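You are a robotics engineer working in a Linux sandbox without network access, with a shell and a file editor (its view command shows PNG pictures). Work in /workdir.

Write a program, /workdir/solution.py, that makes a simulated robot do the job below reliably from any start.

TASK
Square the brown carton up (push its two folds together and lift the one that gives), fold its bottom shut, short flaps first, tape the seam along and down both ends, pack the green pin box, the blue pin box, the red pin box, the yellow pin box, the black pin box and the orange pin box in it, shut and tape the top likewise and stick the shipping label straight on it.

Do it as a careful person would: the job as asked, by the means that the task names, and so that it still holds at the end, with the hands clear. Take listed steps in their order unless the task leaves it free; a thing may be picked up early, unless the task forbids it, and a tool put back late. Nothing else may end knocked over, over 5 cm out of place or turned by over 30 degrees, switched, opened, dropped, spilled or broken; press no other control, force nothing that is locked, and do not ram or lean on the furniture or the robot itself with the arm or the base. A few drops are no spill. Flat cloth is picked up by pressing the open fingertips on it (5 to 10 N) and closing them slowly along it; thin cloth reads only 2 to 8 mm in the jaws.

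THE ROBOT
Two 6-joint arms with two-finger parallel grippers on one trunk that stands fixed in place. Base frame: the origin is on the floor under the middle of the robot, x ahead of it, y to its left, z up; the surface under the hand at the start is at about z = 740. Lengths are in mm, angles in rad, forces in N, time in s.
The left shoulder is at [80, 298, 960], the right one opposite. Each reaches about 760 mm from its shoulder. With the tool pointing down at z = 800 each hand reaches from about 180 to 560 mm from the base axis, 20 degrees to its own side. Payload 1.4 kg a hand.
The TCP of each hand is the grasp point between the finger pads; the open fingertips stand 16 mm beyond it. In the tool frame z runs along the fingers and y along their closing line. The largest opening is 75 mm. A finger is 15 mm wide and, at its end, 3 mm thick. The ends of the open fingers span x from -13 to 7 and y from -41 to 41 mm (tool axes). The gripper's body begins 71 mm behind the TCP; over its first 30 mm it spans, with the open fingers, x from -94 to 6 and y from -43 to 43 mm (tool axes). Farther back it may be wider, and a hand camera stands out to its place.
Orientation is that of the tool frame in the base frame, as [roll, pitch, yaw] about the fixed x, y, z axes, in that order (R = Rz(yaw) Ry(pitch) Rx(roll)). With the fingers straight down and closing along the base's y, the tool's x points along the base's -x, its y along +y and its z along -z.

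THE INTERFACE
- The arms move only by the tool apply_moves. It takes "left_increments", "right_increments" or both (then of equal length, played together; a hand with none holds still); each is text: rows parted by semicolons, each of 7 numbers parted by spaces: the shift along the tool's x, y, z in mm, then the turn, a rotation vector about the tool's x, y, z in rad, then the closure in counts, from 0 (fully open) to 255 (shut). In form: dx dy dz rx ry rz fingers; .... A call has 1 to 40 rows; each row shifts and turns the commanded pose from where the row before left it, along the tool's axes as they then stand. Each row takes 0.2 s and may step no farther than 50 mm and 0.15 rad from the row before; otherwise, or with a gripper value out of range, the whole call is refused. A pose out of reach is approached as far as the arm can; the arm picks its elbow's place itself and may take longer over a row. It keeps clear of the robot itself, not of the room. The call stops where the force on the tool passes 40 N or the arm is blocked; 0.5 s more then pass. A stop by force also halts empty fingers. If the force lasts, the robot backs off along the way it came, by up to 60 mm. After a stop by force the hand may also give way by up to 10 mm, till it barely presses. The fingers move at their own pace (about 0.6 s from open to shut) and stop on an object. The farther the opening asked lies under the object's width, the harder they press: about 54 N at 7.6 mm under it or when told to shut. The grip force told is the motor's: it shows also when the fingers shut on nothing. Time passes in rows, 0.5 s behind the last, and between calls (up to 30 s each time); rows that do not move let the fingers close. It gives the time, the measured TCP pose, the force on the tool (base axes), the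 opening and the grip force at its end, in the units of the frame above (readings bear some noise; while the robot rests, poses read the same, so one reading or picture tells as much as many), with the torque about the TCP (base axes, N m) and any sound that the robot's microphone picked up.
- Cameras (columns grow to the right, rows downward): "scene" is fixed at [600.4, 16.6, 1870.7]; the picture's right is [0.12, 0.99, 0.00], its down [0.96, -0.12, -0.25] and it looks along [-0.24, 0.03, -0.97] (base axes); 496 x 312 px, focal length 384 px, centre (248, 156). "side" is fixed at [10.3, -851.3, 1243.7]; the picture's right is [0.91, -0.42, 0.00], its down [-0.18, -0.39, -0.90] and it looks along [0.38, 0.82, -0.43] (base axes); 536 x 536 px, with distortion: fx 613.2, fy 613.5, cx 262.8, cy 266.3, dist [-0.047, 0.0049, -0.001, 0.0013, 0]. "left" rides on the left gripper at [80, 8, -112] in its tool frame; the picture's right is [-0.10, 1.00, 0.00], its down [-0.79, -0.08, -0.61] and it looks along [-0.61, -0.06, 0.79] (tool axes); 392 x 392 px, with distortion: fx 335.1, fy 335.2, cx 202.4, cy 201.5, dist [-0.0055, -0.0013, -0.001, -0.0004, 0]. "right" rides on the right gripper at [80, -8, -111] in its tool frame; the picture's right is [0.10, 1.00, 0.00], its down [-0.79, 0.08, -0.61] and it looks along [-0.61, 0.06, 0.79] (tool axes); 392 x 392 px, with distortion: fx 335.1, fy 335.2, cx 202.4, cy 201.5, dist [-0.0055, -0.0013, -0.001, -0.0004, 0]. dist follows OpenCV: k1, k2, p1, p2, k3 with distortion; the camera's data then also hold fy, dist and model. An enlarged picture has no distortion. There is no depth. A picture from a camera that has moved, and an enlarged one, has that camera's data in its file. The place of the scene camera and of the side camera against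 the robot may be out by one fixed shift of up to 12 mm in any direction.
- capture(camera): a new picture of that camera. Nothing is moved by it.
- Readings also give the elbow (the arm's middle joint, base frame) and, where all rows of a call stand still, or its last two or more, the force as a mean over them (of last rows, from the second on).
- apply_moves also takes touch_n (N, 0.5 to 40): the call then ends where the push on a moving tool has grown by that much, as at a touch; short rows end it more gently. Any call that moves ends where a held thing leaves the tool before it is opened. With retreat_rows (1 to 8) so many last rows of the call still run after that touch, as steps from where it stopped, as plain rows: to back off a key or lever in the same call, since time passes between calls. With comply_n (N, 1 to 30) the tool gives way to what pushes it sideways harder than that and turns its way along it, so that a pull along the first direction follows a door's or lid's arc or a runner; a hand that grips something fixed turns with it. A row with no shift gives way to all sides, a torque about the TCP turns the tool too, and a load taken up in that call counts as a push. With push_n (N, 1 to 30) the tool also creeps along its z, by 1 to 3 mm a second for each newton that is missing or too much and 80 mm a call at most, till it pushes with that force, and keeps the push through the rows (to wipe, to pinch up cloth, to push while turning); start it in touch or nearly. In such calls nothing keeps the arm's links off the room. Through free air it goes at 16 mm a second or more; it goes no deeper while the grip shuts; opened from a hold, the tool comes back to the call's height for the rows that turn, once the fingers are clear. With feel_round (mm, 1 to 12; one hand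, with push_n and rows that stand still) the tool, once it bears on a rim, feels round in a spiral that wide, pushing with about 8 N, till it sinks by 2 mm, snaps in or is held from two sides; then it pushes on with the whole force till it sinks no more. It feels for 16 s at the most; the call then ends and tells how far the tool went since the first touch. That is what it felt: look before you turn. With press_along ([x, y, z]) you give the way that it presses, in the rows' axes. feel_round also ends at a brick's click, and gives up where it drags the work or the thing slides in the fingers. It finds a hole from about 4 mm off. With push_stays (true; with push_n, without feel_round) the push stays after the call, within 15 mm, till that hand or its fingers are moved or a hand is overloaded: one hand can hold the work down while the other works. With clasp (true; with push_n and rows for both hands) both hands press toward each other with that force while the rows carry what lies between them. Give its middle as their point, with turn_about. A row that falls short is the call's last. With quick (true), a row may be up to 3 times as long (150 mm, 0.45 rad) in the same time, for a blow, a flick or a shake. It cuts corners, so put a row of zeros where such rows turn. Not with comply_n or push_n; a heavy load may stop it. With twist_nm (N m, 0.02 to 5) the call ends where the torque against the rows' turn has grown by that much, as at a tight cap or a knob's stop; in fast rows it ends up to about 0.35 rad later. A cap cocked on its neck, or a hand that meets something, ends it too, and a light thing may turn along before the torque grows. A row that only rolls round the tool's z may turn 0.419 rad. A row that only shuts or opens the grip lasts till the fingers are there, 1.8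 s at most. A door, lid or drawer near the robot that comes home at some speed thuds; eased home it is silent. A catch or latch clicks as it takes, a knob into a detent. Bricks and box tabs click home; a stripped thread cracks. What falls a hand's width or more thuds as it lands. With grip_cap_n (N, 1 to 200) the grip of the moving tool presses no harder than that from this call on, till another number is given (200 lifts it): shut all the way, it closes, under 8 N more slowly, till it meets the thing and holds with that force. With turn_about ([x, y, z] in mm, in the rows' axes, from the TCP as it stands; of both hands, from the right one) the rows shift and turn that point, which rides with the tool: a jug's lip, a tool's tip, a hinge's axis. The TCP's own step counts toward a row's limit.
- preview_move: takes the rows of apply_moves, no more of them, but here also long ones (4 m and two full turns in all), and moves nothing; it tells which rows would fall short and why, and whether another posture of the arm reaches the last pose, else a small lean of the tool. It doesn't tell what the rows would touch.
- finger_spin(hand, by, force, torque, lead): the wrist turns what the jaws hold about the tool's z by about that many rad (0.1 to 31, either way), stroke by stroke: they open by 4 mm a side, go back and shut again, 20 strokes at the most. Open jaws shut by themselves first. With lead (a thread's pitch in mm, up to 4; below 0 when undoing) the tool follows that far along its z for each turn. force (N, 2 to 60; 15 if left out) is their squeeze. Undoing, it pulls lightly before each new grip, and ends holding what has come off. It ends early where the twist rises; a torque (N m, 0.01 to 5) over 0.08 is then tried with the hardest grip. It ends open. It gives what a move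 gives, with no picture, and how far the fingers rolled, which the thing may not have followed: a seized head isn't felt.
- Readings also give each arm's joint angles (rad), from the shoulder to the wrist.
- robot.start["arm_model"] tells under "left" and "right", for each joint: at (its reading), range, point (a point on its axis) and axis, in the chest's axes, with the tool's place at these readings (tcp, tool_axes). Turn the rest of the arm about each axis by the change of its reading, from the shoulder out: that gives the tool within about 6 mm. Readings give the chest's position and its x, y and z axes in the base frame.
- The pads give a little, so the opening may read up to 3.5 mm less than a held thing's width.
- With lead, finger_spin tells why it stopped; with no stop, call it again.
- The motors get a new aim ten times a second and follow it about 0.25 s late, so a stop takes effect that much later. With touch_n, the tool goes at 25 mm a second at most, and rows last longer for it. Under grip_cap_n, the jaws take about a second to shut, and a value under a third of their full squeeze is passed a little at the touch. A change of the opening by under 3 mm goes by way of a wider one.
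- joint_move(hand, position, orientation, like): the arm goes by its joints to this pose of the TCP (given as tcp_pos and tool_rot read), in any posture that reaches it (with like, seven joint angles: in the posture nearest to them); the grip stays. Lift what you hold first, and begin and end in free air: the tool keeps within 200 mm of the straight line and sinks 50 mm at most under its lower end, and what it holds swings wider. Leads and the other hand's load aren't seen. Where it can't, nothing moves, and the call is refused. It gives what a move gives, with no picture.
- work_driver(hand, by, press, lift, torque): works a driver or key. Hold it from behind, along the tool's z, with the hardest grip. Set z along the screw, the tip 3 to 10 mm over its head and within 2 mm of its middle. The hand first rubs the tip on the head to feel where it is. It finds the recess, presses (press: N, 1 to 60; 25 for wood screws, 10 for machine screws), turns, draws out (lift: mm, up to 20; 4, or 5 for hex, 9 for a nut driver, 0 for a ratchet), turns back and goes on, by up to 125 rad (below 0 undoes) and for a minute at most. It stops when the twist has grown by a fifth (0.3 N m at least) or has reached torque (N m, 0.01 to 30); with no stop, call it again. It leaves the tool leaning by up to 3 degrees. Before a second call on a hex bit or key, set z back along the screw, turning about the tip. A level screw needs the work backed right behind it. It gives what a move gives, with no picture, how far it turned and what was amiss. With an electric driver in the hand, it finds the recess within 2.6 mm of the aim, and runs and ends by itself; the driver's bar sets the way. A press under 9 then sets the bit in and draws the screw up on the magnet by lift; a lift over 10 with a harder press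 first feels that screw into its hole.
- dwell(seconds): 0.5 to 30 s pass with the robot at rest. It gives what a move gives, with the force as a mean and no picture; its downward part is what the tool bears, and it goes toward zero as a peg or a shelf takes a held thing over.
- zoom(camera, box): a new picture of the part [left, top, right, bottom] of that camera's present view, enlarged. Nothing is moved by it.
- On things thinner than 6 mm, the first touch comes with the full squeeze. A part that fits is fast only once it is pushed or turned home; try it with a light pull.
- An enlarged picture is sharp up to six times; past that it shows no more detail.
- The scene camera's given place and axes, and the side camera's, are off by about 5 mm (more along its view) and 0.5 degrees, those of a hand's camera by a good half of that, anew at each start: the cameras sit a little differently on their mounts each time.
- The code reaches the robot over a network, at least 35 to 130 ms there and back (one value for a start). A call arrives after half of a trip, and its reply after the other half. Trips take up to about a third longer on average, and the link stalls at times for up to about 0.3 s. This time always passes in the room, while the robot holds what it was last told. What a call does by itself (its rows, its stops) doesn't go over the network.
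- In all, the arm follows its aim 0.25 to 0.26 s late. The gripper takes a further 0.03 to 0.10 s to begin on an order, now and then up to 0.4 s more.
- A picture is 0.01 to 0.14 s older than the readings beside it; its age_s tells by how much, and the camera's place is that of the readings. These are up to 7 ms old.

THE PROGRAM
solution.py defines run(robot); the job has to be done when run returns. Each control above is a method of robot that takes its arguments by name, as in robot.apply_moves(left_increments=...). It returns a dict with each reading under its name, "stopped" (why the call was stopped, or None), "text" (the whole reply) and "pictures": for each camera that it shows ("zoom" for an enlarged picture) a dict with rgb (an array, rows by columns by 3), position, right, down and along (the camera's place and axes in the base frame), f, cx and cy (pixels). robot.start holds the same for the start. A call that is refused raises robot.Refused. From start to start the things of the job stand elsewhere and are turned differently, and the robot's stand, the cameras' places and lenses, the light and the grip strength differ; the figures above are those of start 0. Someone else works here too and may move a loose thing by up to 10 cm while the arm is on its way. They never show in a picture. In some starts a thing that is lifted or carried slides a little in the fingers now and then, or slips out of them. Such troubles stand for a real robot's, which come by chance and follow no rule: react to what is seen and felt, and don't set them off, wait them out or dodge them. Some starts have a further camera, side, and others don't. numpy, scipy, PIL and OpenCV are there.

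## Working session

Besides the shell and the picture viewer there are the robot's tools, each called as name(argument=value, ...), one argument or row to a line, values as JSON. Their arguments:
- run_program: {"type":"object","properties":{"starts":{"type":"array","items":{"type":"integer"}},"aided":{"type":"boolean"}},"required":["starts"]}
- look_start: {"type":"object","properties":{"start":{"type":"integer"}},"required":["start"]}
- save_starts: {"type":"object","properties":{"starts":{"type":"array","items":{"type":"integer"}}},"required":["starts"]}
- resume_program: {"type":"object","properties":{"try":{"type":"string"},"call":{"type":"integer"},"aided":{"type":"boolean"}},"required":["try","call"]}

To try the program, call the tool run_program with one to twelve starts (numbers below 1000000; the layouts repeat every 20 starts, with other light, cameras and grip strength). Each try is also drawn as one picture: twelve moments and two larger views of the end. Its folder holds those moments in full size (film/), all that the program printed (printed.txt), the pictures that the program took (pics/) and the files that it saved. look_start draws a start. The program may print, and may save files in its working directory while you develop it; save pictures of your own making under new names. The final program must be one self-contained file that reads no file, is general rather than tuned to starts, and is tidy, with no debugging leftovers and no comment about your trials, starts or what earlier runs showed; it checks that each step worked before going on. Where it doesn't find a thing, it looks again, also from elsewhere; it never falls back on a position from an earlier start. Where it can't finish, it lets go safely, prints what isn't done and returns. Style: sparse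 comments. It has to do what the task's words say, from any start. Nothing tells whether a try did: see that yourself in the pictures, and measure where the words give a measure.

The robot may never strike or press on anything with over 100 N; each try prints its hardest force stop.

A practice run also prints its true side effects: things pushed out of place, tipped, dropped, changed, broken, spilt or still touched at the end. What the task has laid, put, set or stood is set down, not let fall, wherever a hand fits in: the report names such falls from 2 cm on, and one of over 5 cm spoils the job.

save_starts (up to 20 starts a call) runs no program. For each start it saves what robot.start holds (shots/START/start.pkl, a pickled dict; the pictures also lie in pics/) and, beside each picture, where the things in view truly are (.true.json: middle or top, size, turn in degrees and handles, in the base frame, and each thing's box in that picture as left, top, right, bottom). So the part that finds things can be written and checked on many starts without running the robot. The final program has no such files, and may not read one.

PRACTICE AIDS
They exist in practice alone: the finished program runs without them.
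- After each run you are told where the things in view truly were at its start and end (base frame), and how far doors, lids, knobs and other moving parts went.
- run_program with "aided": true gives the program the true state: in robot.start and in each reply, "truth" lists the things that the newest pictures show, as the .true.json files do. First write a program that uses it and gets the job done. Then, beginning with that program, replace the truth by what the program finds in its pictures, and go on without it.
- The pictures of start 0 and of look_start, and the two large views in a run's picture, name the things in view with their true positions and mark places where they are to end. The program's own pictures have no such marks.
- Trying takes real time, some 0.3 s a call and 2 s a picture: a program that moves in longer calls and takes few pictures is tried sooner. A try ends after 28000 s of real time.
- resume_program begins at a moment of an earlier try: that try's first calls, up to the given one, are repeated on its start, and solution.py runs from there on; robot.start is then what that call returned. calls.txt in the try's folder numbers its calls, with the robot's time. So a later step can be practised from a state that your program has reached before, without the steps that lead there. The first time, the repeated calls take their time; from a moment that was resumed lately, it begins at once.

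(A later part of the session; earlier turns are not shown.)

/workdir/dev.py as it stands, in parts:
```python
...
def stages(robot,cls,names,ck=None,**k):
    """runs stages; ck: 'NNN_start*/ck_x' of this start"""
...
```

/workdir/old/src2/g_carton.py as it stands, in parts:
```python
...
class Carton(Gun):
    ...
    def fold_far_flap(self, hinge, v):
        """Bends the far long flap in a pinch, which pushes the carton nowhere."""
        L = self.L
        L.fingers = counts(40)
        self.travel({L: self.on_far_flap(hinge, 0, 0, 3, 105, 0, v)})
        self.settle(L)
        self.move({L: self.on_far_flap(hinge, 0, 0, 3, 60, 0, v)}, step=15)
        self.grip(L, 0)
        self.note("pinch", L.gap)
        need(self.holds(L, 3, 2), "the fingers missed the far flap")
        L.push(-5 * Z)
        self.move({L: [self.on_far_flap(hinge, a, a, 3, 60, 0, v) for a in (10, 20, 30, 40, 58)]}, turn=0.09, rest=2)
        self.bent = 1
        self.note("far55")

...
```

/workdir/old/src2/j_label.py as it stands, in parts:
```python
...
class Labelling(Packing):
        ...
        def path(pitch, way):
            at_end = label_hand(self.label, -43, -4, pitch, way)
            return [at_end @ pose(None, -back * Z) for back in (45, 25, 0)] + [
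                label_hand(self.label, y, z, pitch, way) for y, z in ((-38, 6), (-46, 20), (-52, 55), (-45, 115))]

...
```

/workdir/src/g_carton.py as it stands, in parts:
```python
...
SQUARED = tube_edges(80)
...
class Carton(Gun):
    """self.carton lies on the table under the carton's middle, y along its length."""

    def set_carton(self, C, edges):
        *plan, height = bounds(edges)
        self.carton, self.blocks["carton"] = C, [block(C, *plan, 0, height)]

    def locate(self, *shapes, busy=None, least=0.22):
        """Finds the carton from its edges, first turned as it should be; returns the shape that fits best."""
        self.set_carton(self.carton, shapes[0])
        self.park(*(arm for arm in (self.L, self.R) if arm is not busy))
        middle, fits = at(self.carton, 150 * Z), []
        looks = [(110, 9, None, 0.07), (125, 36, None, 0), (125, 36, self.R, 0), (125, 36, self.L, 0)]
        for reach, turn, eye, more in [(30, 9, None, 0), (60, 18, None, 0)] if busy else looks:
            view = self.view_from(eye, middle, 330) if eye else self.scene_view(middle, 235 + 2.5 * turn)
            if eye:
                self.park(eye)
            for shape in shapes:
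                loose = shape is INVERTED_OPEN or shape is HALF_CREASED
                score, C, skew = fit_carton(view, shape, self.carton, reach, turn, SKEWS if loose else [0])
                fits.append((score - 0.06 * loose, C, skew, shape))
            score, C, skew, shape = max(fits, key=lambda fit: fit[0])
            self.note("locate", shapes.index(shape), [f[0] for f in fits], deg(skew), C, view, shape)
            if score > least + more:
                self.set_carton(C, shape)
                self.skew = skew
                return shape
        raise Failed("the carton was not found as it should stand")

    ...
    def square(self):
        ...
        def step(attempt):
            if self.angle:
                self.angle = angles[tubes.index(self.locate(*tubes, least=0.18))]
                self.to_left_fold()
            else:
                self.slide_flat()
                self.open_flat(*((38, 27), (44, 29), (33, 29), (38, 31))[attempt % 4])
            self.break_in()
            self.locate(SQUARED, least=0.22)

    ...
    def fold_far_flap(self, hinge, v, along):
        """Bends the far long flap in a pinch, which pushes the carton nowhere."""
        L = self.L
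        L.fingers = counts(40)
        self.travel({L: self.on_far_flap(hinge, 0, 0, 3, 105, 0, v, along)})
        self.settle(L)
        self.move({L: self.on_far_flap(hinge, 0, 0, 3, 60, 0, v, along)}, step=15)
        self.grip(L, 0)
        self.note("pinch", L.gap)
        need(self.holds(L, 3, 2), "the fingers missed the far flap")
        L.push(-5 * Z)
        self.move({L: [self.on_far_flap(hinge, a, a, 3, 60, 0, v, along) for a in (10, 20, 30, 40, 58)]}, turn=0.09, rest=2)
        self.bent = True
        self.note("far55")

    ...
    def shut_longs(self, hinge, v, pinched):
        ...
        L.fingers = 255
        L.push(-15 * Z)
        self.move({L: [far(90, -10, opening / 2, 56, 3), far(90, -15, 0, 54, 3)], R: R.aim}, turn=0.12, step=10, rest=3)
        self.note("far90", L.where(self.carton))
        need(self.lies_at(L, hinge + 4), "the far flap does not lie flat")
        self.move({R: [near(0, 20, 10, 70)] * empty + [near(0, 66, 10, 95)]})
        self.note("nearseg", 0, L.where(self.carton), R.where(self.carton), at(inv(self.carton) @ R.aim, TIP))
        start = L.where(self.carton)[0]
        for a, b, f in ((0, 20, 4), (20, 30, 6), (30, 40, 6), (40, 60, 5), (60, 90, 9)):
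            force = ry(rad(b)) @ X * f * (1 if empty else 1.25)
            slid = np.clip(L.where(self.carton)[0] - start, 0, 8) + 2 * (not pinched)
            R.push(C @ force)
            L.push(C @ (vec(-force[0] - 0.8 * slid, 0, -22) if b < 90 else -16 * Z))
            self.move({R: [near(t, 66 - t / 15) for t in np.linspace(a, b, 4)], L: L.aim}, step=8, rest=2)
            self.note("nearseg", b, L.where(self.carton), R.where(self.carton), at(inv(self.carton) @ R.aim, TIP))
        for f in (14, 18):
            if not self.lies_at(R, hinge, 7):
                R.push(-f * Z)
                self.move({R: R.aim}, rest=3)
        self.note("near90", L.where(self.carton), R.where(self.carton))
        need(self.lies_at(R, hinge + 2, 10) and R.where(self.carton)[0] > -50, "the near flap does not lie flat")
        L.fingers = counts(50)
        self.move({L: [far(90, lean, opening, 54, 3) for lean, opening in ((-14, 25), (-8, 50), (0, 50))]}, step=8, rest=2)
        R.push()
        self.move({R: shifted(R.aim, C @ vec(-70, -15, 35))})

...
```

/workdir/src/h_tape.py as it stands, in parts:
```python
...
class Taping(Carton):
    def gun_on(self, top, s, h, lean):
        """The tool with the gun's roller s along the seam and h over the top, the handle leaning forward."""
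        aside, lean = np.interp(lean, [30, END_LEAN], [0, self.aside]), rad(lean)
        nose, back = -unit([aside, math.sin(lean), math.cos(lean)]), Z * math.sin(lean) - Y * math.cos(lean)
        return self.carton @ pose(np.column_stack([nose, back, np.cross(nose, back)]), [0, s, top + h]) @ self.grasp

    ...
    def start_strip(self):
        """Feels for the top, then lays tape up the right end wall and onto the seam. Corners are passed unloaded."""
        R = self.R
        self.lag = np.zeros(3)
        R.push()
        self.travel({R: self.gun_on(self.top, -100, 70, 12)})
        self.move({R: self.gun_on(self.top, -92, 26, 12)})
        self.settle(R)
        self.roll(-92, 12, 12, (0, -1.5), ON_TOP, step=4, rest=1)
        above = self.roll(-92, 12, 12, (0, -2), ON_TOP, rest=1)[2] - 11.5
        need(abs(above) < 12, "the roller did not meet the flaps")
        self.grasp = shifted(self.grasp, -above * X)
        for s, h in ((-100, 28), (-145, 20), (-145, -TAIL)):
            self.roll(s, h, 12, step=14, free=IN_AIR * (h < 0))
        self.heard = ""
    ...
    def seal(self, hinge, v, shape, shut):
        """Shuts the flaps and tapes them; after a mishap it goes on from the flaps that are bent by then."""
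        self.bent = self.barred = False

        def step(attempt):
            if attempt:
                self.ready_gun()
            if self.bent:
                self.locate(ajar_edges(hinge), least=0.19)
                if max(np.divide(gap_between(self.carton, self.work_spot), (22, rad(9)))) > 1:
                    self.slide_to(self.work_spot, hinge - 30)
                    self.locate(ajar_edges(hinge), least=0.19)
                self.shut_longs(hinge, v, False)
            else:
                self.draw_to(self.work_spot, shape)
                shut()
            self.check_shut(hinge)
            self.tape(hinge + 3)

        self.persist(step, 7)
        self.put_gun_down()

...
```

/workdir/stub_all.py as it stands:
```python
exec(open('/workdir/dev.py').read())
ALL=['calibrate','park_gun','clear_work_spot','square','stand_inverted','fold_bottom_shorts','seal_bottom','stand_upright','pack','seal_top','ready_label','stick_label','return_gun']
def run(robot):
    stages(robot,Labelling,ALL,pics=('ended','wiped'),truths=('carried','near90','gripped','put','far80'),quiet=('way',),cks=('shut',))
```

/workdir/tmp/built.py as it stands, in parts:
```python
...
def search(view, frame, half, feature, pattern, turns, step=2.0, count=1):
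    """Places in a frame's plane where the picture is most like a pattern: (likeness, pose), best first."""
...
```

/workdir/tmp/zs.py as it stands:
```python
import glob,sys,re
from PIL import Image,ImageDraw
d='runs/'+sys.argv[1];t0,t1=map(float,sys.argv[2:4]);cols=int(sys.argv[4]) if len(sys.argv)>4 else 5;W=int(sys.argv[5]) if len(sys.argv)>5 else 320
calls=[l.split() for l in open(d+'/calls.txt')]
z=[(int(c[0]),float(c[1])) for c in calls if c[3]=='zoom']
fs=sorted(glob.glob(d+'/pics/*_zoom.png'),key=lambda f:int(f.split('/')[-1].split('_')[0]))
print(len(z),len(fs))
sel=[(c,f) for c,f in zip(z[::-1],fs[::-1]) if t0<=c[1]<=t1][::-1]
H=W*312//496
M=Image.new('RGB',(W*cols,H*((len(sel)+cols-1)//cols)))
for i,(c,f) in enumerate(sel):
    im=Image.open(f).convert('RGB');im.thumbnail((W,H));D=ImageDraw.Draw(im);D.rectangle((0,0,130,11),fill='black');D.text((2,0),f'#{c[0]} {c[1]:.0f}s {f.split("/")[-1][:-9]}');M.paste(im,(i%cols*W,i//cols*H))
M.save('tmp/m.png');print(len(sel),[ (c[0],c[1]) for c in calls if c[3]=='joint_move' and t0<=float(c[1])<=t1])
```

```bash
cd /workdir && cat > tmp/e.py <<'E'
import sys;sys.path.insert(0,'.');from ed import *
sub('h_tape.py','''self.gun_on(self.top, -92, 26, 12)})''','''self.gun_on(self.top, -92, 26, 12)}, step=10)''',
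'''self.bent = self.barred = False''','''self.bent, self.barred = 0, False''')
sub('g_carton.py','''self.bent = True''','''self.bent = 1''',
'''        for a, b, f in ((0, 20, 4), (20, 30, 6), (30, 40, 6), (40, 60, 5), (60, 90, 9)):
''','''        for a, b, f in [(0, 20, 4), (20, 30, 6), (30, 40, 6)] * (self.bent < 2) + [(40, 60, 5), (60, 90, 9)]:
''',
'''- start, 0, 8) + 2 * (not pinched)''','''- start, -force[0], 8)''',
'''"the near flap does not lie flat")
''','''"the near flap does not lie flat")
        self.bent = 2
''')
E
python3 tmp/e.py; grep -n "self.bent" src/*.py; python3 tmp/zs.py 071_start142 1020 1169 4 400; cp tmp/m.png tmp/m1.png;  python3 tmp/zs.py 071_start159 180 560 5 320; sed -n 608,626p runs/071_start142/calls.txt | tr '\n' ';'
```

```text
src/g_carton.py:562:        self.bent = 1
src/g_carton.py:677:        for a, b, f in [(0, 20, 4), (20, 30, 6), (30, 40, 6)] * (self.bent < 2) + [(40, 60, 5), (60, 90, 9)]:
src/g_carton.py:690:        self.bent = 2
src/h_tape.py:144:        self.bent, self.barred = 0, False
src/h_tape.py:149:            if self.bent:
85 85
11 [('616', '1080.4'), ('624', '1093.7')]
117 117
29 [('162', '286.8'), ('165', '293.5'), ('296', '545.0'), ('297', '545.8')]
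608 1069.4 s apply_moves;609 1070.2 s apply_moves;610 1071.4 s apply_moves;611 1072.2 s apply_moves;612 1073.1 s apply_moves;613 1074.3 s apply_moves;614 1075.3 s apply_moves;615 1079.6 s apply_moves;616 1080.4 s joint_move;617 1085.0 s apply_moves;618 1085.2 s zoom;619 1086.2 s apply_moves;620 1087.1 s apply_moves;621 1087.9 s apply_moves;622 1088.7 s apply_moves;623 1092.9 s apply_moves;624 1093.7 s joint_move;625 1100.4 s apply_moves;626 1101.2 s apply_moves;
```

resume_program(
  try="072_start144",
  call=185,
  aided=true,
)

```text
start 144: the program ran to its end; ended at 389 s after 40 calls; force stops 0; side effects: pk carton back bottom is still touched; pk carton front bottom is still touched; pk gun is still touched; picture: runs/074_start144/film.png
truly, at the start (base frame, mm): brown carton middle [304.0, -27.0, 742.0], turned -82.0 degrees; pin box middle [208.0, 188.0, 755.0], turned 95.0 degrees; brown carton inside top [262.0, -33.0, 823.0], turned -82.0 degrees; pin box middle [288.0, 354.0, 755.0], turned 60.0 degrees; pin box middle [316.0, 188.0, 755.0], turned 138.0 degrees; pin box middle [529.0, 259.0, 755.0], turned -24.0 degrees; pin box middle [435.0, 201.0, 755.0], turned -101.0 degrees; pin box middle [562.0, 366.0, 755.0], turned -151.0 degrees; shipping label middle [413.0, -562.0, 815.0], turned -109.0 degrees; brown carton left wall middle [300.0, 3.0, 748.0], turned to 2.0 degrees (shut 90.0, open 0.0); brown carton left bottom flap middle [215.0, -9.0, 748.0], turned to 0.0 degrees (shut 90.0, open 0.0); brown carton front bottom flap middle [216.0, -39.0, 742.0], turned to 0.0 degrees (shut 90.0, open 0.0); brown carton left top flap middle [384.0, 15.0, 748.0], turned to 0.0 degrees (shut 90.0, open 0.0); brown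 carton front top flap middle [392.0, -15.0, 742.0], turned to 0.0 degrees (shut 90.0, open 0.0); brown carton back wall middle [326.0, -185.0, 751.0], turned to 178.0 degrees (shut 90.0, open 0.0); brown carton back bottom flap middle [238.0, -198.0, 751.0], turned to 0.0 degrees (shut 90.0, open 0.0)
truly, at the end (base frame, mm): brown carton middle [254.0, -192.0, 869.0], turned -66.0 degrees; pin box middle [208.0, 188.0, 755.0], turned 95.0 degrees; brown carton inside top [329.0, -159.0, 911.0], turned -66.0 degrees; pin box middle [288.0, 354.0, 755.0], turned 60.0 degrees; pin box middle [316.0, 188.0, 755.0], turned 138.0 degrees; pin box middle [529.0, 259.0, 755.0], turned -24.0 degrees; pin box middle [435.0, 201.0, 755.0], turned -101.0 degrees; pin box middle [562.0, 366.0, 755.0], turned -151.0 degrees; shipping label middle [413.0, -562.0, 815.0], turned -109.0 degrees; brown carton left bottom flap middle [299.0, -97.0, 910.0], turned to 94.3 degrees (shut 90.0, open 0.0); brown carton back bottom flap middle [369.0, -148.0, 917.0], turned to 90.2 degrees (shut 90.0, open 0.0); red tape gun middle [360.0, -232.0, 1079.0], turned -62.0 degrees; brown carton front bottom flap middle [291.0, -176.0, 917.0], turned to 90.4 degrees (shut 90.0, open 0.0); brown carton left wall middle [284.0, -60.0, 869.0], turned to 87.6 degrees (shut 90.0, open 0.0); brown carton back wall middle [406.0, -131.0, 869.0], turned to 92.4 degrees (shut 90.0, open 0.0); brown carton right bottom flap middle [361.0, -226.0, 909.0], turned to 95.7 degrees (shut 90.0, open 0.0)
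truly, parts that move: brown carton left wall turns from 90 (shut) to 0 (open) degrees: 2 at the start, 2 to 87.6 on the way, 87.6 at the end; brown carton left bottom flap turns from 90 (shut) to 0 (open) degrees: 0 at the start, 0 to 94.3 on the way, 94.3 at the end; brown carton front bottom flap turns from 90 (shut) to 0 (open) degrees: 0 at the start, 0 to 90.4 on the way, 90.4 at the end; brown carton left top flap turns from 90 (shut) to 0 (open) degrees: 0 at the start, 0 to 0 on the way, 0 at the end; brown carton front top flap turns from 90 (shut) to 0 (open) degrees: 0 at the start, 0 to 0 on the way, 0 at the end; brown carton back wall turns from 90 (shut) to 0 (open) degrees: 178 at the start, 92.4 to 178 on the way, 92.4 at the end; brown carton back bottom flap turns from 90 (shut) to 0 (open) degrees: 0 at the start, 0 to 90.2 on the way, 90.2 at the end; brown carton right bottom flap turns from 90 (shut) to 0 (open) degrees: 95.7 at the start, 95.7 to 95.7 on the way, 95.7 at the end
```

```bash
cd /workdir; sed -n 4,9p runs/074_start144/log.txt | cut -c1-200; tail -1 runs/074_start144/log.txt
```

```text
202 roller [-123.1 -136.3 42.7] q [-0.37 -0.78  2.04  0.65  1.39 -0.1 ] bias [-0.    0.01  0.    0.01 -0.01  0.  ] give [ 0.   -0.01 -0.03 -0.1  -0.   -0.01] F [ 0.   0.1 -3.7] 
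203 roller [4.0 -93.7 65.6] q [ 0.04 -0.76  2.14  0.26  1.23 -0.23] bias [-0.    0.01  0.    0.01 -0.01  0.  ] give [ 0.   -0.02 -0.03 -0.12 -0.   -0.02] F [-0.5  0.8 -4.9] 
204 roller [0.9 -91.2 22.8] q [ 0.09 -0.83  2.32  0.13  1.28 -0.22] bias [-0.    0.01  0.    0.01 -0.01  0.  ] give [ 0.   -0.02 -0.03 -0.12 -0.   -0.02] F [ 0.7 -0.8 -2.2] 
205 roller [1.8 -92.2 28.7] q [ 0.09 -0.85  2.33  0.12  1.29 -0.22] bias [-0.01 -0.01  0.01  0.   -0.01  0.  ] give [ 0.   -0.02 -0.03 -0.12 -0.   -0.02] F [ 0.7  0.3 -2.9] 
206 roller [1.7 -91.6 26.8] q [ 0.09 -0.85  2.33  0.12  1.29 -0.22] bias [-0.01 -0.    0.01  0.01 -0.01  0.  ] give [ 0.   -0.02 -0.03 -0.12 -0.   -0.02] F [ 0.6  0.5 -3. ] 
207 roller [-2.3 -90.1 9.6] q [ 0.09 -0.87  2.39  0.09  1.29 -0.22] bias [-0.01 -0.    0.01  0.01 -0.01  0.  ] give [ 0.   -0.01 -0.02 -0.08 -0.   -0.01] F [ 0.5 -0.1 -1. ] 
CHECKPOINT go call 225 t 389.2
```

View /workdir/tmp/m1.png

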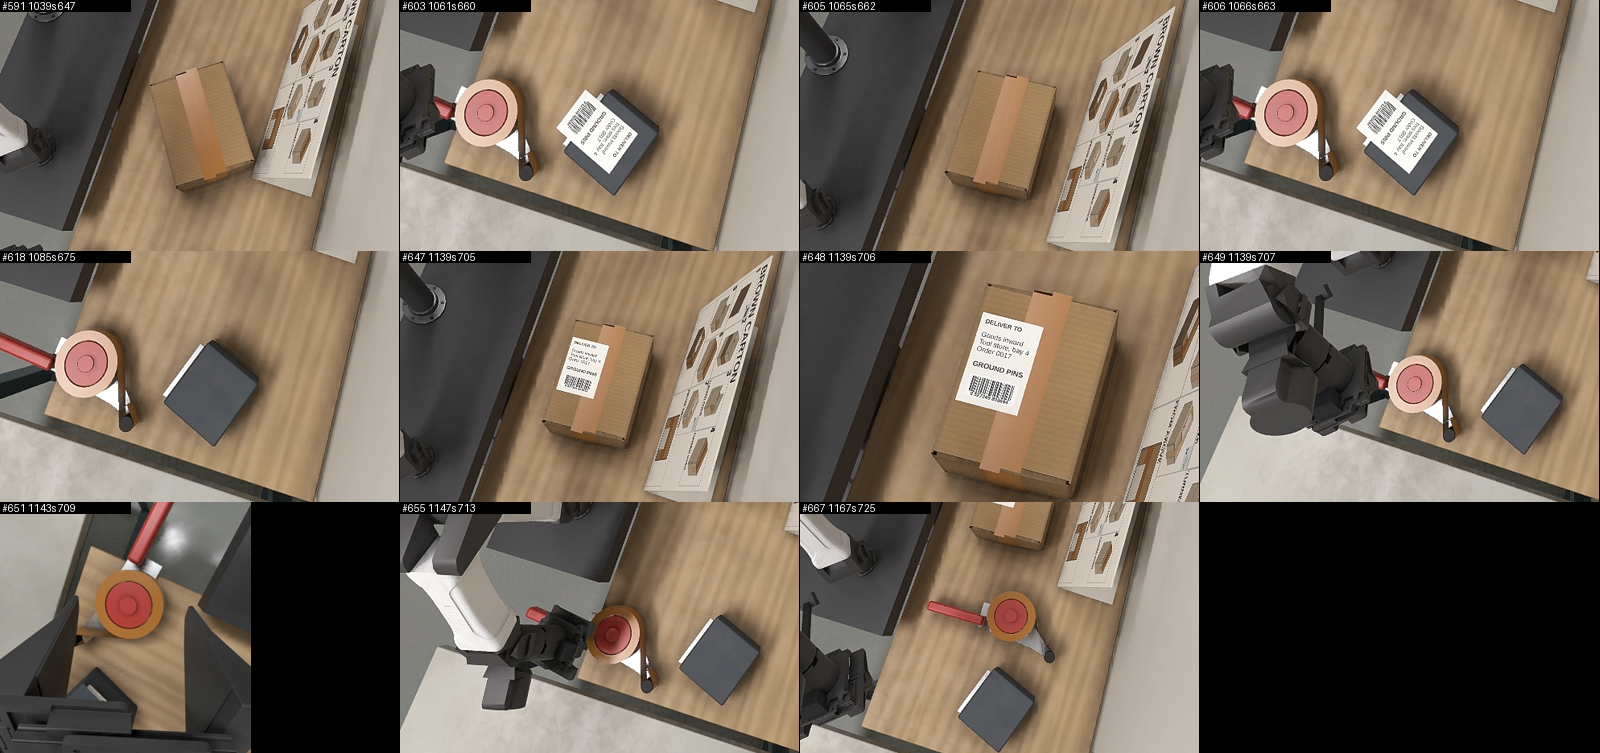

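View /workdir/tmp/m.png

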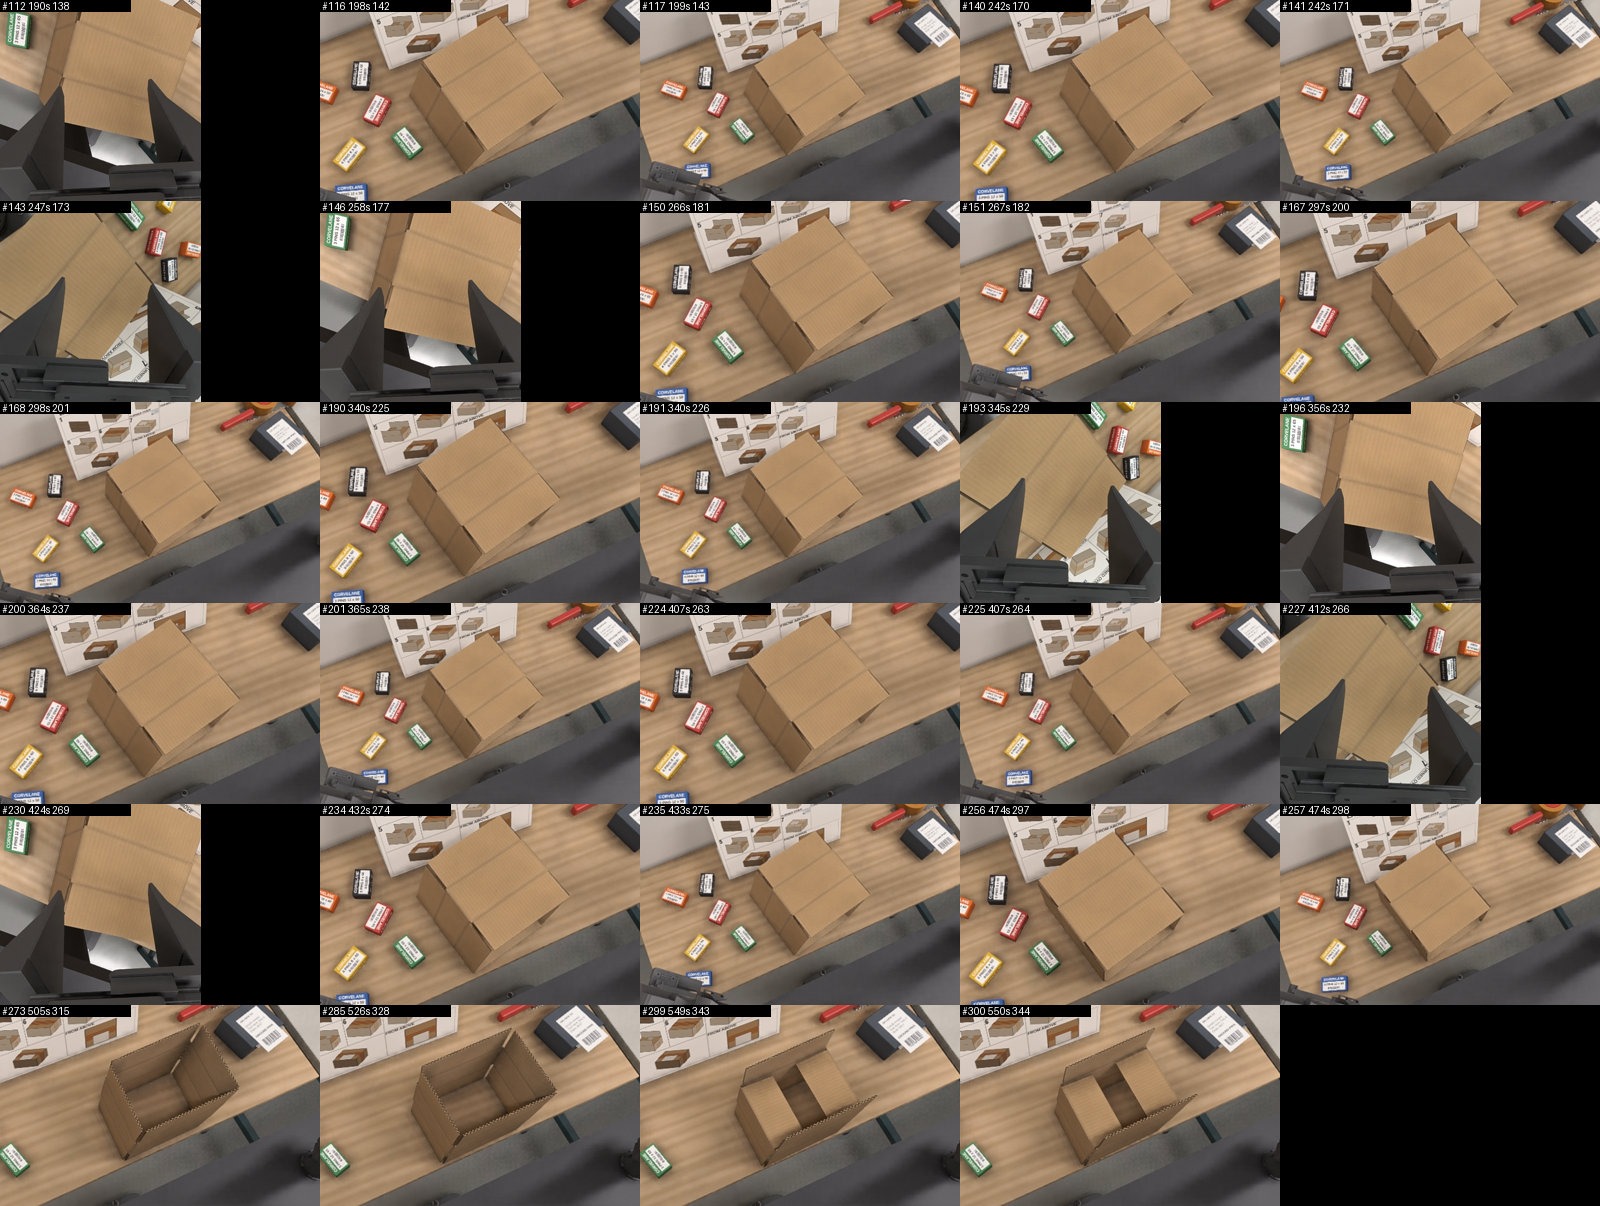

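```bash
cd /workdir && cat > solution.py <<'E'
exec(open('/workdir/stub_all.py').read())
def run(robot):
    stages(robot,Labelling,ALL[:5],pics=('top',),truths=('past','top'),quiet=('way','nearseg'))
E
```

```text
(no output)
```

run_program(
  starts=[159],
  aided=true,
)

```text
start 159: the program ran to its end; ended at 337 s after 204 calls; force stops 0; side effects: none; picture: runs/075_start159/film.png
truly, at the start (base frame, mm): brown carton middle [390.0, 115.0, 742.0], turned -81.0 degrees; pin box middle [376.0, 307.0, 755.0], turned 15.0 degrees; brown carton inside top [349.0, 109.0, 823.0], turned -81.0 degrees; pin box middle [315.0, 480.0, 755.0], turned -110.0 degrees; pin box middle [489.0, 344.0, 755.0], turned 131.0 degrees; pin box middle [407.0, 449.0, 755.0], turned -60.0 degrees; pin box middle [596.0, 347.0, 755.0], turned -26.0 degrees; pin box middle [598.0, 459.0, 755.0], turned -134.0 degrees; shipping label middle [415.0, -419.0, 815.0], turned -77.0 degrees; brown carton back bottom flap middle [328.0, -57.0, 751.0], turned to 0.0 degrees (shut 90.0, open 0.0); brown carton front bottom flap middle [303.0, 101.0, 742.0], turned to 0.0 degrees (shut 90.0, open 0.0); brown carton left bottom flap middle [302.0, 131.0, 748.0], turned to 0.0 degrees (shut 90.0, open 0.0); brown carton back wall middle [416.0, -42.0, 751.0], turned to 178.0 degrees (shut 90.0, open 0.0); brown carton left wall middle [386.0, 145.0, 748.0], turned to 2.0 degrees (shut 90.0, open 0.0); brown carton back top flap middle [504.0, -28.0, 751.0], turned to 0.0 degrees (shut 90.0, open 0.0); brown carton front top flap middle [478.0, 130.0, 742.0], turned to 0.0 degrees (shut 90.0, open 0.0)
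truly, at the end (base frame, mm): brown carton middle [260.0, -55.0, 869.0], turned -89.0 degrees; pin box middle [376.0, 307.0, 755.0], turned 15.0 degrees; brown carton inside top [341.0, -54.0, 911.0], turned -89.0 degrees; pin box middle [315.0, 480.0, 755.0], turned -110.0 degrees; pin box middle [489.0, 344.0, 755.0], turned 131.0 degrees; pin box middle [407.0, 449.0, 755.0], turned -60.0 degrees; pin box middle [596.0, 347.0, 755.0], turned -26.0 degrees; pin box middle [598.0, 459.0, 755.0], turned -134.0 degrees; shipping label middle [415.0, -419.0, 815.0], turned -77.0 degrees; brown carton right bottom flap middle [343.0, -171.0, 954.0], turned to -0.0 degrees (shut 90.0, open 0.0); label feeder middle [441.0, -413.0, 777.0], turned -77.0 degrees; brown carton right wall middle [343.0, -171.0, 869.0], turned to 86.3 degrees (shut 90.0, open 0.0); brown carton right top flap middle [343.0, -171.0, 784.0], turned to -0.0 degrees (shut 90.0, open 0.0); brown carton front bottom flap middle [260.0, -55.0, 958.0], turned to 0.7 degrees (shut 90.0, open 0.0)
truly, parts that move: brown carton back bottom flap turns from 90 (shut) to 0 (open) degrees: 0 at the start, -11.7 to 0.6 on the way, -1 at the end; brown carton front bottom flap turns from 90 (shut) to 0 (open) degrees: 0 at the start, 0 to 0.8 on the way, 0.7 at the end; brown carton left bottom flap turns from 90 (shut) to 0 (open) degrees: 0 at the start, 0 to 0 on the way, 0 at the end; brown carton back wall turns from 90 (shut) to 0 (open) degrees: 178 at the start, 45 to 178 on the way, 93.7 at the end; brown carton left wall turns from 90 (shut) to 0 (open) degrees: 2 at the start, 2 to 135 on the way, 86.3 at the end; brown carton back top flap turns from 90 (shut) to 0 (open) degrees: 0 at the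 start, 0 to 0 on the way, 0 at the end; brown carton front top flap turns from 90 (shut) to 0 (open) degrees: 0 at the start, 0 to 0.1 on the way, 0.1 at the end; brown carton left top flap turns from 90 (shut) to 0 (open) degrees: 0 at the start, 0 to 0 on the way, 0 at the end
```

```bash
cd /workdir; cut -c1-200 runs/075_start159/log.txt | head -60
```

```text
CHECKPOINT calibrate call 32 t 41.1
56s #38 above 1.00 True 
75s #52 gun 1.88 0.01 
CHECKPOINT park_gun call 52 t 75.4
85s #58 boxseen 0.65 <-4,-0,0|0.4> 
CHECKPOINT clear_work_spot call 58 t 84.9
88s #60 flat 0.27 <384,121,740|9.0> C[390, 115, 742] yaw-81 tilt0
105s #68 flat 0.27 <381,96,740|10.1> C[387, 90, 742] yaw-80 tilt0
117s #73 met [16.5 108.6 1.7] [11.8 -274.7 0.6] [-1.9 3.6 2.8] [-0.6 -2.3 0.9] 
120s #76 squeezed -1.53 3.21 [17.6 108.7 1.8] [11.6 -270.3 0.8] [-3.1 17.1 3.0] [2.9 -15.6 1.4] 
124s #77 lifted 10.83 [24.1 106.5 1.9] [8.3 -256.9 59.0] [-5.2 24.0 1.0] [2.1 -25.3 7.9] 
133s #83 upright [22.8 106.7 2.0] [13.1 -92.1 141.0] 
151s #95 top [18.2 105.5 1.8] [17.6 -137.6 163.2] [-0.8 -2.9 7.2] C[391, 80, 742] yaw-82 tilt0 backW=95 leftW=85 rightW=85
156s #98 past 100 [4.4 -8.4 -2.6] [-1.7 -2.0 7.4] C[391, 80, 742] yaw-82 tilt0 backW=78 leftW=102 rightW=102
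158s #100 past 115 [4.2 -5.5 -8.1] [-1.6 -0.8 2.6] C[390, 80, 742] yaw-82 tilt0 backW=60 rightW=120
160s #102 past 130 [2.3 -13.3 -7.0] [0.6 0.8 1.2] C[390, 80, 742] yaw-82 tilt0 backW=46 rightW=134
162s #104 past 140 [5.1 -11.7 10.7] [-2.0 -3.8 4.1] C[390, 100, 742] yaw-82 tilt0 backW=45 rightW=135
171s #108 locate 0 (0.21) 0.00 <385,91,740|7.3> from <380,100,740|10.1> C[388, 104, 742] yaw-82 tilt0 leftW=73
171s #109 locate 0 (0.21,0.19) 0.00 <385,91,740|7.3> from <380,100,740|10.1> C[388, 104, 742] yaw-82 tilt0 leftW=73
180s #112 locate 0 (0.21,0.19,0.13) 0.00 <385,91,740|7.3> from <380,100,740|10.1> C[388, 104, 742] yaw-82 tilt0 leftW=73
194s #115 locate 0 (0.21,0.19,0.13,0.15) 0.00 <385,91,740|7.3> from <380,100,740|10.1> C[388, 104, 742] yaw-82 tilt0 leftW=73
194s #117 failed the carton was not found as it should stand C[388, 104, 742] yaw-82 tilt0 leftW=73 box[376, 307, 755]t0 box[315, 480, 755]t0 box[489, 344, 755]t0 box[407, 449, 755]t0 box[596, 347, 75
196s #120 locate 0 (0.22,0.14,0.10,0.09,0.07,0.09,0.06) 0.00 <385,91,740|7.4> from <380,100,740|10.1> C[388, 104, 742] yaw-82 tilt0 leftW=73
196s #121 locate 0 (0.22,0.14,0.10,0.09,0.07,0.09,0.06,0.19,0.13,0.09,0.09,0.06,0.07,0.04) 0.00 <385,91,740|7.4> from <380,100,740|10.1> C[388, 104, 742] yaw-82 tilt0 leftW=73
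220s #135 top [20.9 121.2 1.7] [21.3 -131.3 173.9] [-1.6 -3.2 11.2] C[389, 97, 742] yaw-82 tilt0 backW=100 leftW=80 rightW=80
225s #138 past 100 [7.1 9.7 11.1] [-2.2 -0.1 9.0] C[389, 97, 742] yaw-82 tilt0 backW=79 leftW=101 rightW=101
227s #140 past 115 [2.6 18.0 5.9] [-1.0 1.8 6.0] C[389, 97, 742] yaw-82 tilt0 backW=60 leftW=120 rightW=120
228s #142 past 130 [4.5 1.7 5.1] [-1.6 -2.3 3.5] C[389, 79, 742] yaw-81 tilt0 backW=45 leftW=135 rightW=135
230s #144 past 140 [10.6 -3.1 24.4] [-0.9 -4.1 7.6] C[388, 93, 742] yaw-81 tilt0 backW=45 leftW=135 rightW=135
240s #148 locate 0 (0.21) 0.00 <384,76,740|8.7> from <383,103,740|7.4> C[388, 85, 742] yaw-81 tilt0 leftW=74
240s #149 locate 0 (0.21,0.19) 0.00 <384,76,740|8.7> from <383,103,740|7.4> C[388, 85, 742] yaw-81 tilt0 leftW=74
250s #152 locate 0 (0.21,0.19,0.13) 0.00 <384,76,740|8.7> from <383,103,740|7.4> C[388, 85, 742] yaw-81 tilt0 leftW=74
263s #155 locate 0 (0.21,0.19,0.13,0.17) 0.00 <384,76,740|8.7> from <383,103,740|7.4> C[388, 85, 742] yaw-81 tilt0 leftW=74
263s #157 failed the carton was not found as it should stand C[388, 85, 742] yaw-81 tilt0 leftW=74 box[376, 307, 755]t0 box[315, 480, 755]t0 box[489, 344, 755]t0 box[407, 449, 755]t0 box[596, 347, 755
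265s #160 locate 0 (0.21,0.13,0.11,0.12,0.08,0.08,0.08) 0.00 <384,76,740|8.7> from <383,103,740|7.4> C[388, 85, 742] yaw-81 tilt0 leftW=74
265s #161 locate 0 (0.21,0.13,0.11,0.12,0.08,0.08,0.08,0.19,0.13,0.07,0.10,0.08,0.08,0.08) 0.00 <384,76,740|8.7> from <383,103,740|7.4> C[388, 85, 742] yaw-81 tilt0 leftW=74
288s #175 top [19.9 117.2 1.8] [12.1 -123.4 162.5] [-0.5 -1.6 7.2] C[390, 78, 742] yaw-82 tilt0 backW=94 leftW=86 rightW=86
293s #178 past 100 [-2.4 5.2 -4.5] [0.3 0.4 4.2] C[390, 78, 742] yaw-82 tilt0 backW=77 leftW=103 rightW=103
295s #180 past 115 [-2.6 5.9 -8.4] [-0.3 -0.1 1.6] C[389, 78, 742] yaw-82 tilt0 backW=60 rightW=120
297s #182 past 130 [-3.5 -3.1 -7.6] [-2.2 -1.5 0.7] C[389, 78, 742] yaw-82 tilt0 backW=46 rightW=134
299s #184 past 140 [-0.7 -2.3 9.9] [-1.3 -3.1 3.8] C[391, 97, 742] yaw-82 tilt0 backW=45 rightW=135
308s #188 locate 0 (0.30) 0.00 <380,133,740|7.6> from <383,88,740|8.7> C[389, 100, 742] yaw-82 tilt0
CHECKPOINT square call 188 t 307.6
308s #188 clasp right (0,45,20) 0.47 
319s #192 drawing 2.70 
330s #200 carried 2.60 
337s #204 locate 0 (0.36) 3.00 <340,-55,740|0.4> from <335,-40,740|0.0> C[260, -55, 869] yaw-89 tilt90 rightW=86
CHECKPOINT stand_inverted call 204 t 336.9
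```

```bash
cd /workdir && cat > tmp/sc.py <<'E'
import glob,re,collections,numpy as np
S=collections.defaultdict(list)
for f in sorted(glob.glob('runs/0[56]*/log.txt'))[10:]:
    cur=[];L=open(f).read().split('\n')
    for i,l in enumerate(L):
        m=re.search(r'locate 0 \(([\d.,-]+)\)',l)
        if m and not re.search(r'locate 0 \([\d.-]+,',L[i+1]) :
            busy=any(' shut [' in x for x in L[i-2:i])
            cur.append((max(map(float,m.group(1).split(','))),f[5:-8],busy))
        m=re.match(r'CHECKPOINT ([a-z_]+) ',l)
        if m:
            for c in cur: S[m.group(1)+'*'*c[2]].append(c[:2])
            cur=[]
for k,v in S.items():
    v.sort();print(k,len(v),'median',v[len(v)//2][0],[f'{a}:{b.replace("start","")}' for a,b in v[:5]])
E
python3 tmp/sc.py; sed -n '/def stand_inverted/,/def crease_shorts/p' src/g_carton.py; grep -h "not found as" runs/06*/log.txt | cut -c1-130
```

```text
square 100 median 0.33 ['0.23:062_44', '0.24:063_76', '0.24:063_78', '0.25:062_62', '0.25:067_123']
stand_inverted 94 median 0.43 ['0.16:056_16', '0.21:056_0', '0.24:056_16', '0.25:056_16', '0.26:056_16']
fold_bottom_shorts 161 median 0.42 ['0.28:065_99', '0.3:067_134', '0.32:062_60', '0.32:063_78', '0.32:063_95']
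seal_bottom 162 median 0.4 ['0.23:065_84', '0.23:067_135', '0.3:067_134', '0.31:062_60', '0.31:063_78']
seal_bottom* 73 median 0.27 ['0.16:063_72', '0.17:063_68', '0.17:063_73', '0.17:065_93', '0.18:062_44']
stand_upright 284 median 0.38 ['0.27:067_133', '0.28:053_17', '0.28:067_135', '0.28:067_137', '0.29:053_18']
pack 468 median 0.48 ['0.23:067_129', '0.26:067_129', '0.26:067_129', '0.28:067_129', '0.29:067_124']
seal_top 134 median 0.48 ['0.22:065_90', '0.26:067_124', '0.28:067_129', '0.29:067_124', '0.29:067_129']
seal_top* 59 median 0.28 ['0.16:067_125', '0.19:063_73', '0.19:065_93', '0.19:065_93', '0.19:065_93']
ready_label 53 median 0.38 ['0.31:062_56', '0.31:065_94', '0.31:067_133', '0.32:053_15', '0.32:063_70']
stick_label 106 median 0.39 ['0.28:063_70', '0.28:063_76', '0.29:063_70', '0.29:063_76', '0.3:067_124']
go 2 median 0.36 ['0.35:069_129', '0.36:069_129']
    def stand_inverted(self):
        def step(attempt):
            if not attempt or self.locate(SQUARED, INVERTED_OPEN) is SQUARED:
                self.tip_up()
                self.locate(INVERTED_OPEN)

        self.persist(step)

    def stand_upright(self):
        """From where it stands on its open flaps, by two quarter turns."""
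        def to_middle(_):
            self.locate(INVERTED_SHUT)
            self.slide_to(self.turning_spot, 150)

        def first_turn(attempt):
            if self.locate(INVERTED_SHUT, *[ON_ITS_SIDE][:attempt]) is INVERTED_SHUT:
                self.turn_over(118 * Z, 170, 81, 155)
                self.locate(ON_ITS_SIDE)

        def second_turn(attempt):
            if not attempt or self.locate(ON_ITS_SIDE, UPRIGHT_OPEN) is ON_ITS_SIDE:
                if self.carton[0, 3] < self.turning_spot[0, 3] - 20:
                    self.slide_to(self.turning_spot, 130, 5)
                    self.locate(ON_ITS_SIDE)
                self.turn_over(vec(-8, 0, 83), 145, 67, 170)
                self.locate(UPRIGHT_OPEN)

        for step in (to_middle, first_turn, second_turn):
            self.persist(step)

    def fold_bottom_shorts(self):
        def step(attempt):
            if attempt:
                self.locate(HALF_CREASED, CREASED)
            for _ in range(3):
                if abs(self.skew) > rad(3.5) or gap_between(self.carton, self.standing_spot)[0] > 40:
                    self.true_up()
                    self.locate(*[HALF_CREASED, CREASED] if attempt else [INVERTED_OPEN])
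            self.crease_shorts()
            need(self.locate(CREASED, INVERTED_OPEN) is CREASED, "the short flaps do not stay down")

        self.persist(step)

    def crease_shorts(self):
```

```bash
cd /workdir && grep -n "def __init__" -A12 src/e_sight.py | head -30; cat > tmp/e.py <<'E'
import sys;sys.path.insert(0,'.');from ed import *
sub('g_carton.py','''self.locate(SQUARED, least=0.22)''','''self.locate(SQUARED, least=0.15)''',
'''        middle, fits = at(self.carton, 150 * Z), []
''','''        middle, fits = at(self.carton, 150 * Z), []
        least *= 0.75 if self.faint else 1
''',
'''                self.skew = skew
                return shape
''','''                self.skew, self.faint = skew, False
                return shape
        self.faint = True
''',
'''y along its length."""
''','''y along its length."""
    faint = False
''')
E
python3 tmp/e.py; python3 tmp/zs.py 071_start141 300 800 6 266; cp tmp/m.png tmp/m1.png; python3 tmp/zs.py 071_start148 380 1000 7 228
```

```text
21:    def __init__(self, robot):
22-        super().__init__(robot)
23-        picture = robot.start["pictures"]["scene"]
24-        self.scene = View(picture, camera_pose(picture))
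25-        self.scene.hide(np.vstack([self.L.balls(), self.R.balls()]))
26-        self.leaflet = self.table = self.gun = self.gun_home = self.label = self.carton = self.carried = None
27-        self.boxes, self.packed, self.lid_seen, self.crowded = {}, [], True, False
28-
29-    def hand_view(self, arm, box=(0, 0, 392, 392)):
30-        picture = self.robot.zoom(camera=arm.name, box=[int(v) for v in box])["pictures"]["zoom"]
31-        view = View(picture, arm.now @ arm.mount, arm)
32-        half = arm.gap / 2
33-        for s in (-1, 1):
97 97
38 [('200', '331.8'), ('204', '340.9'), ('404', '676.2'), ('407', '678.8'), ('463', '765.9'), ('466', '769.0')]
97 97
43 [('318', '568.7'), ('321', '571.4')]
```

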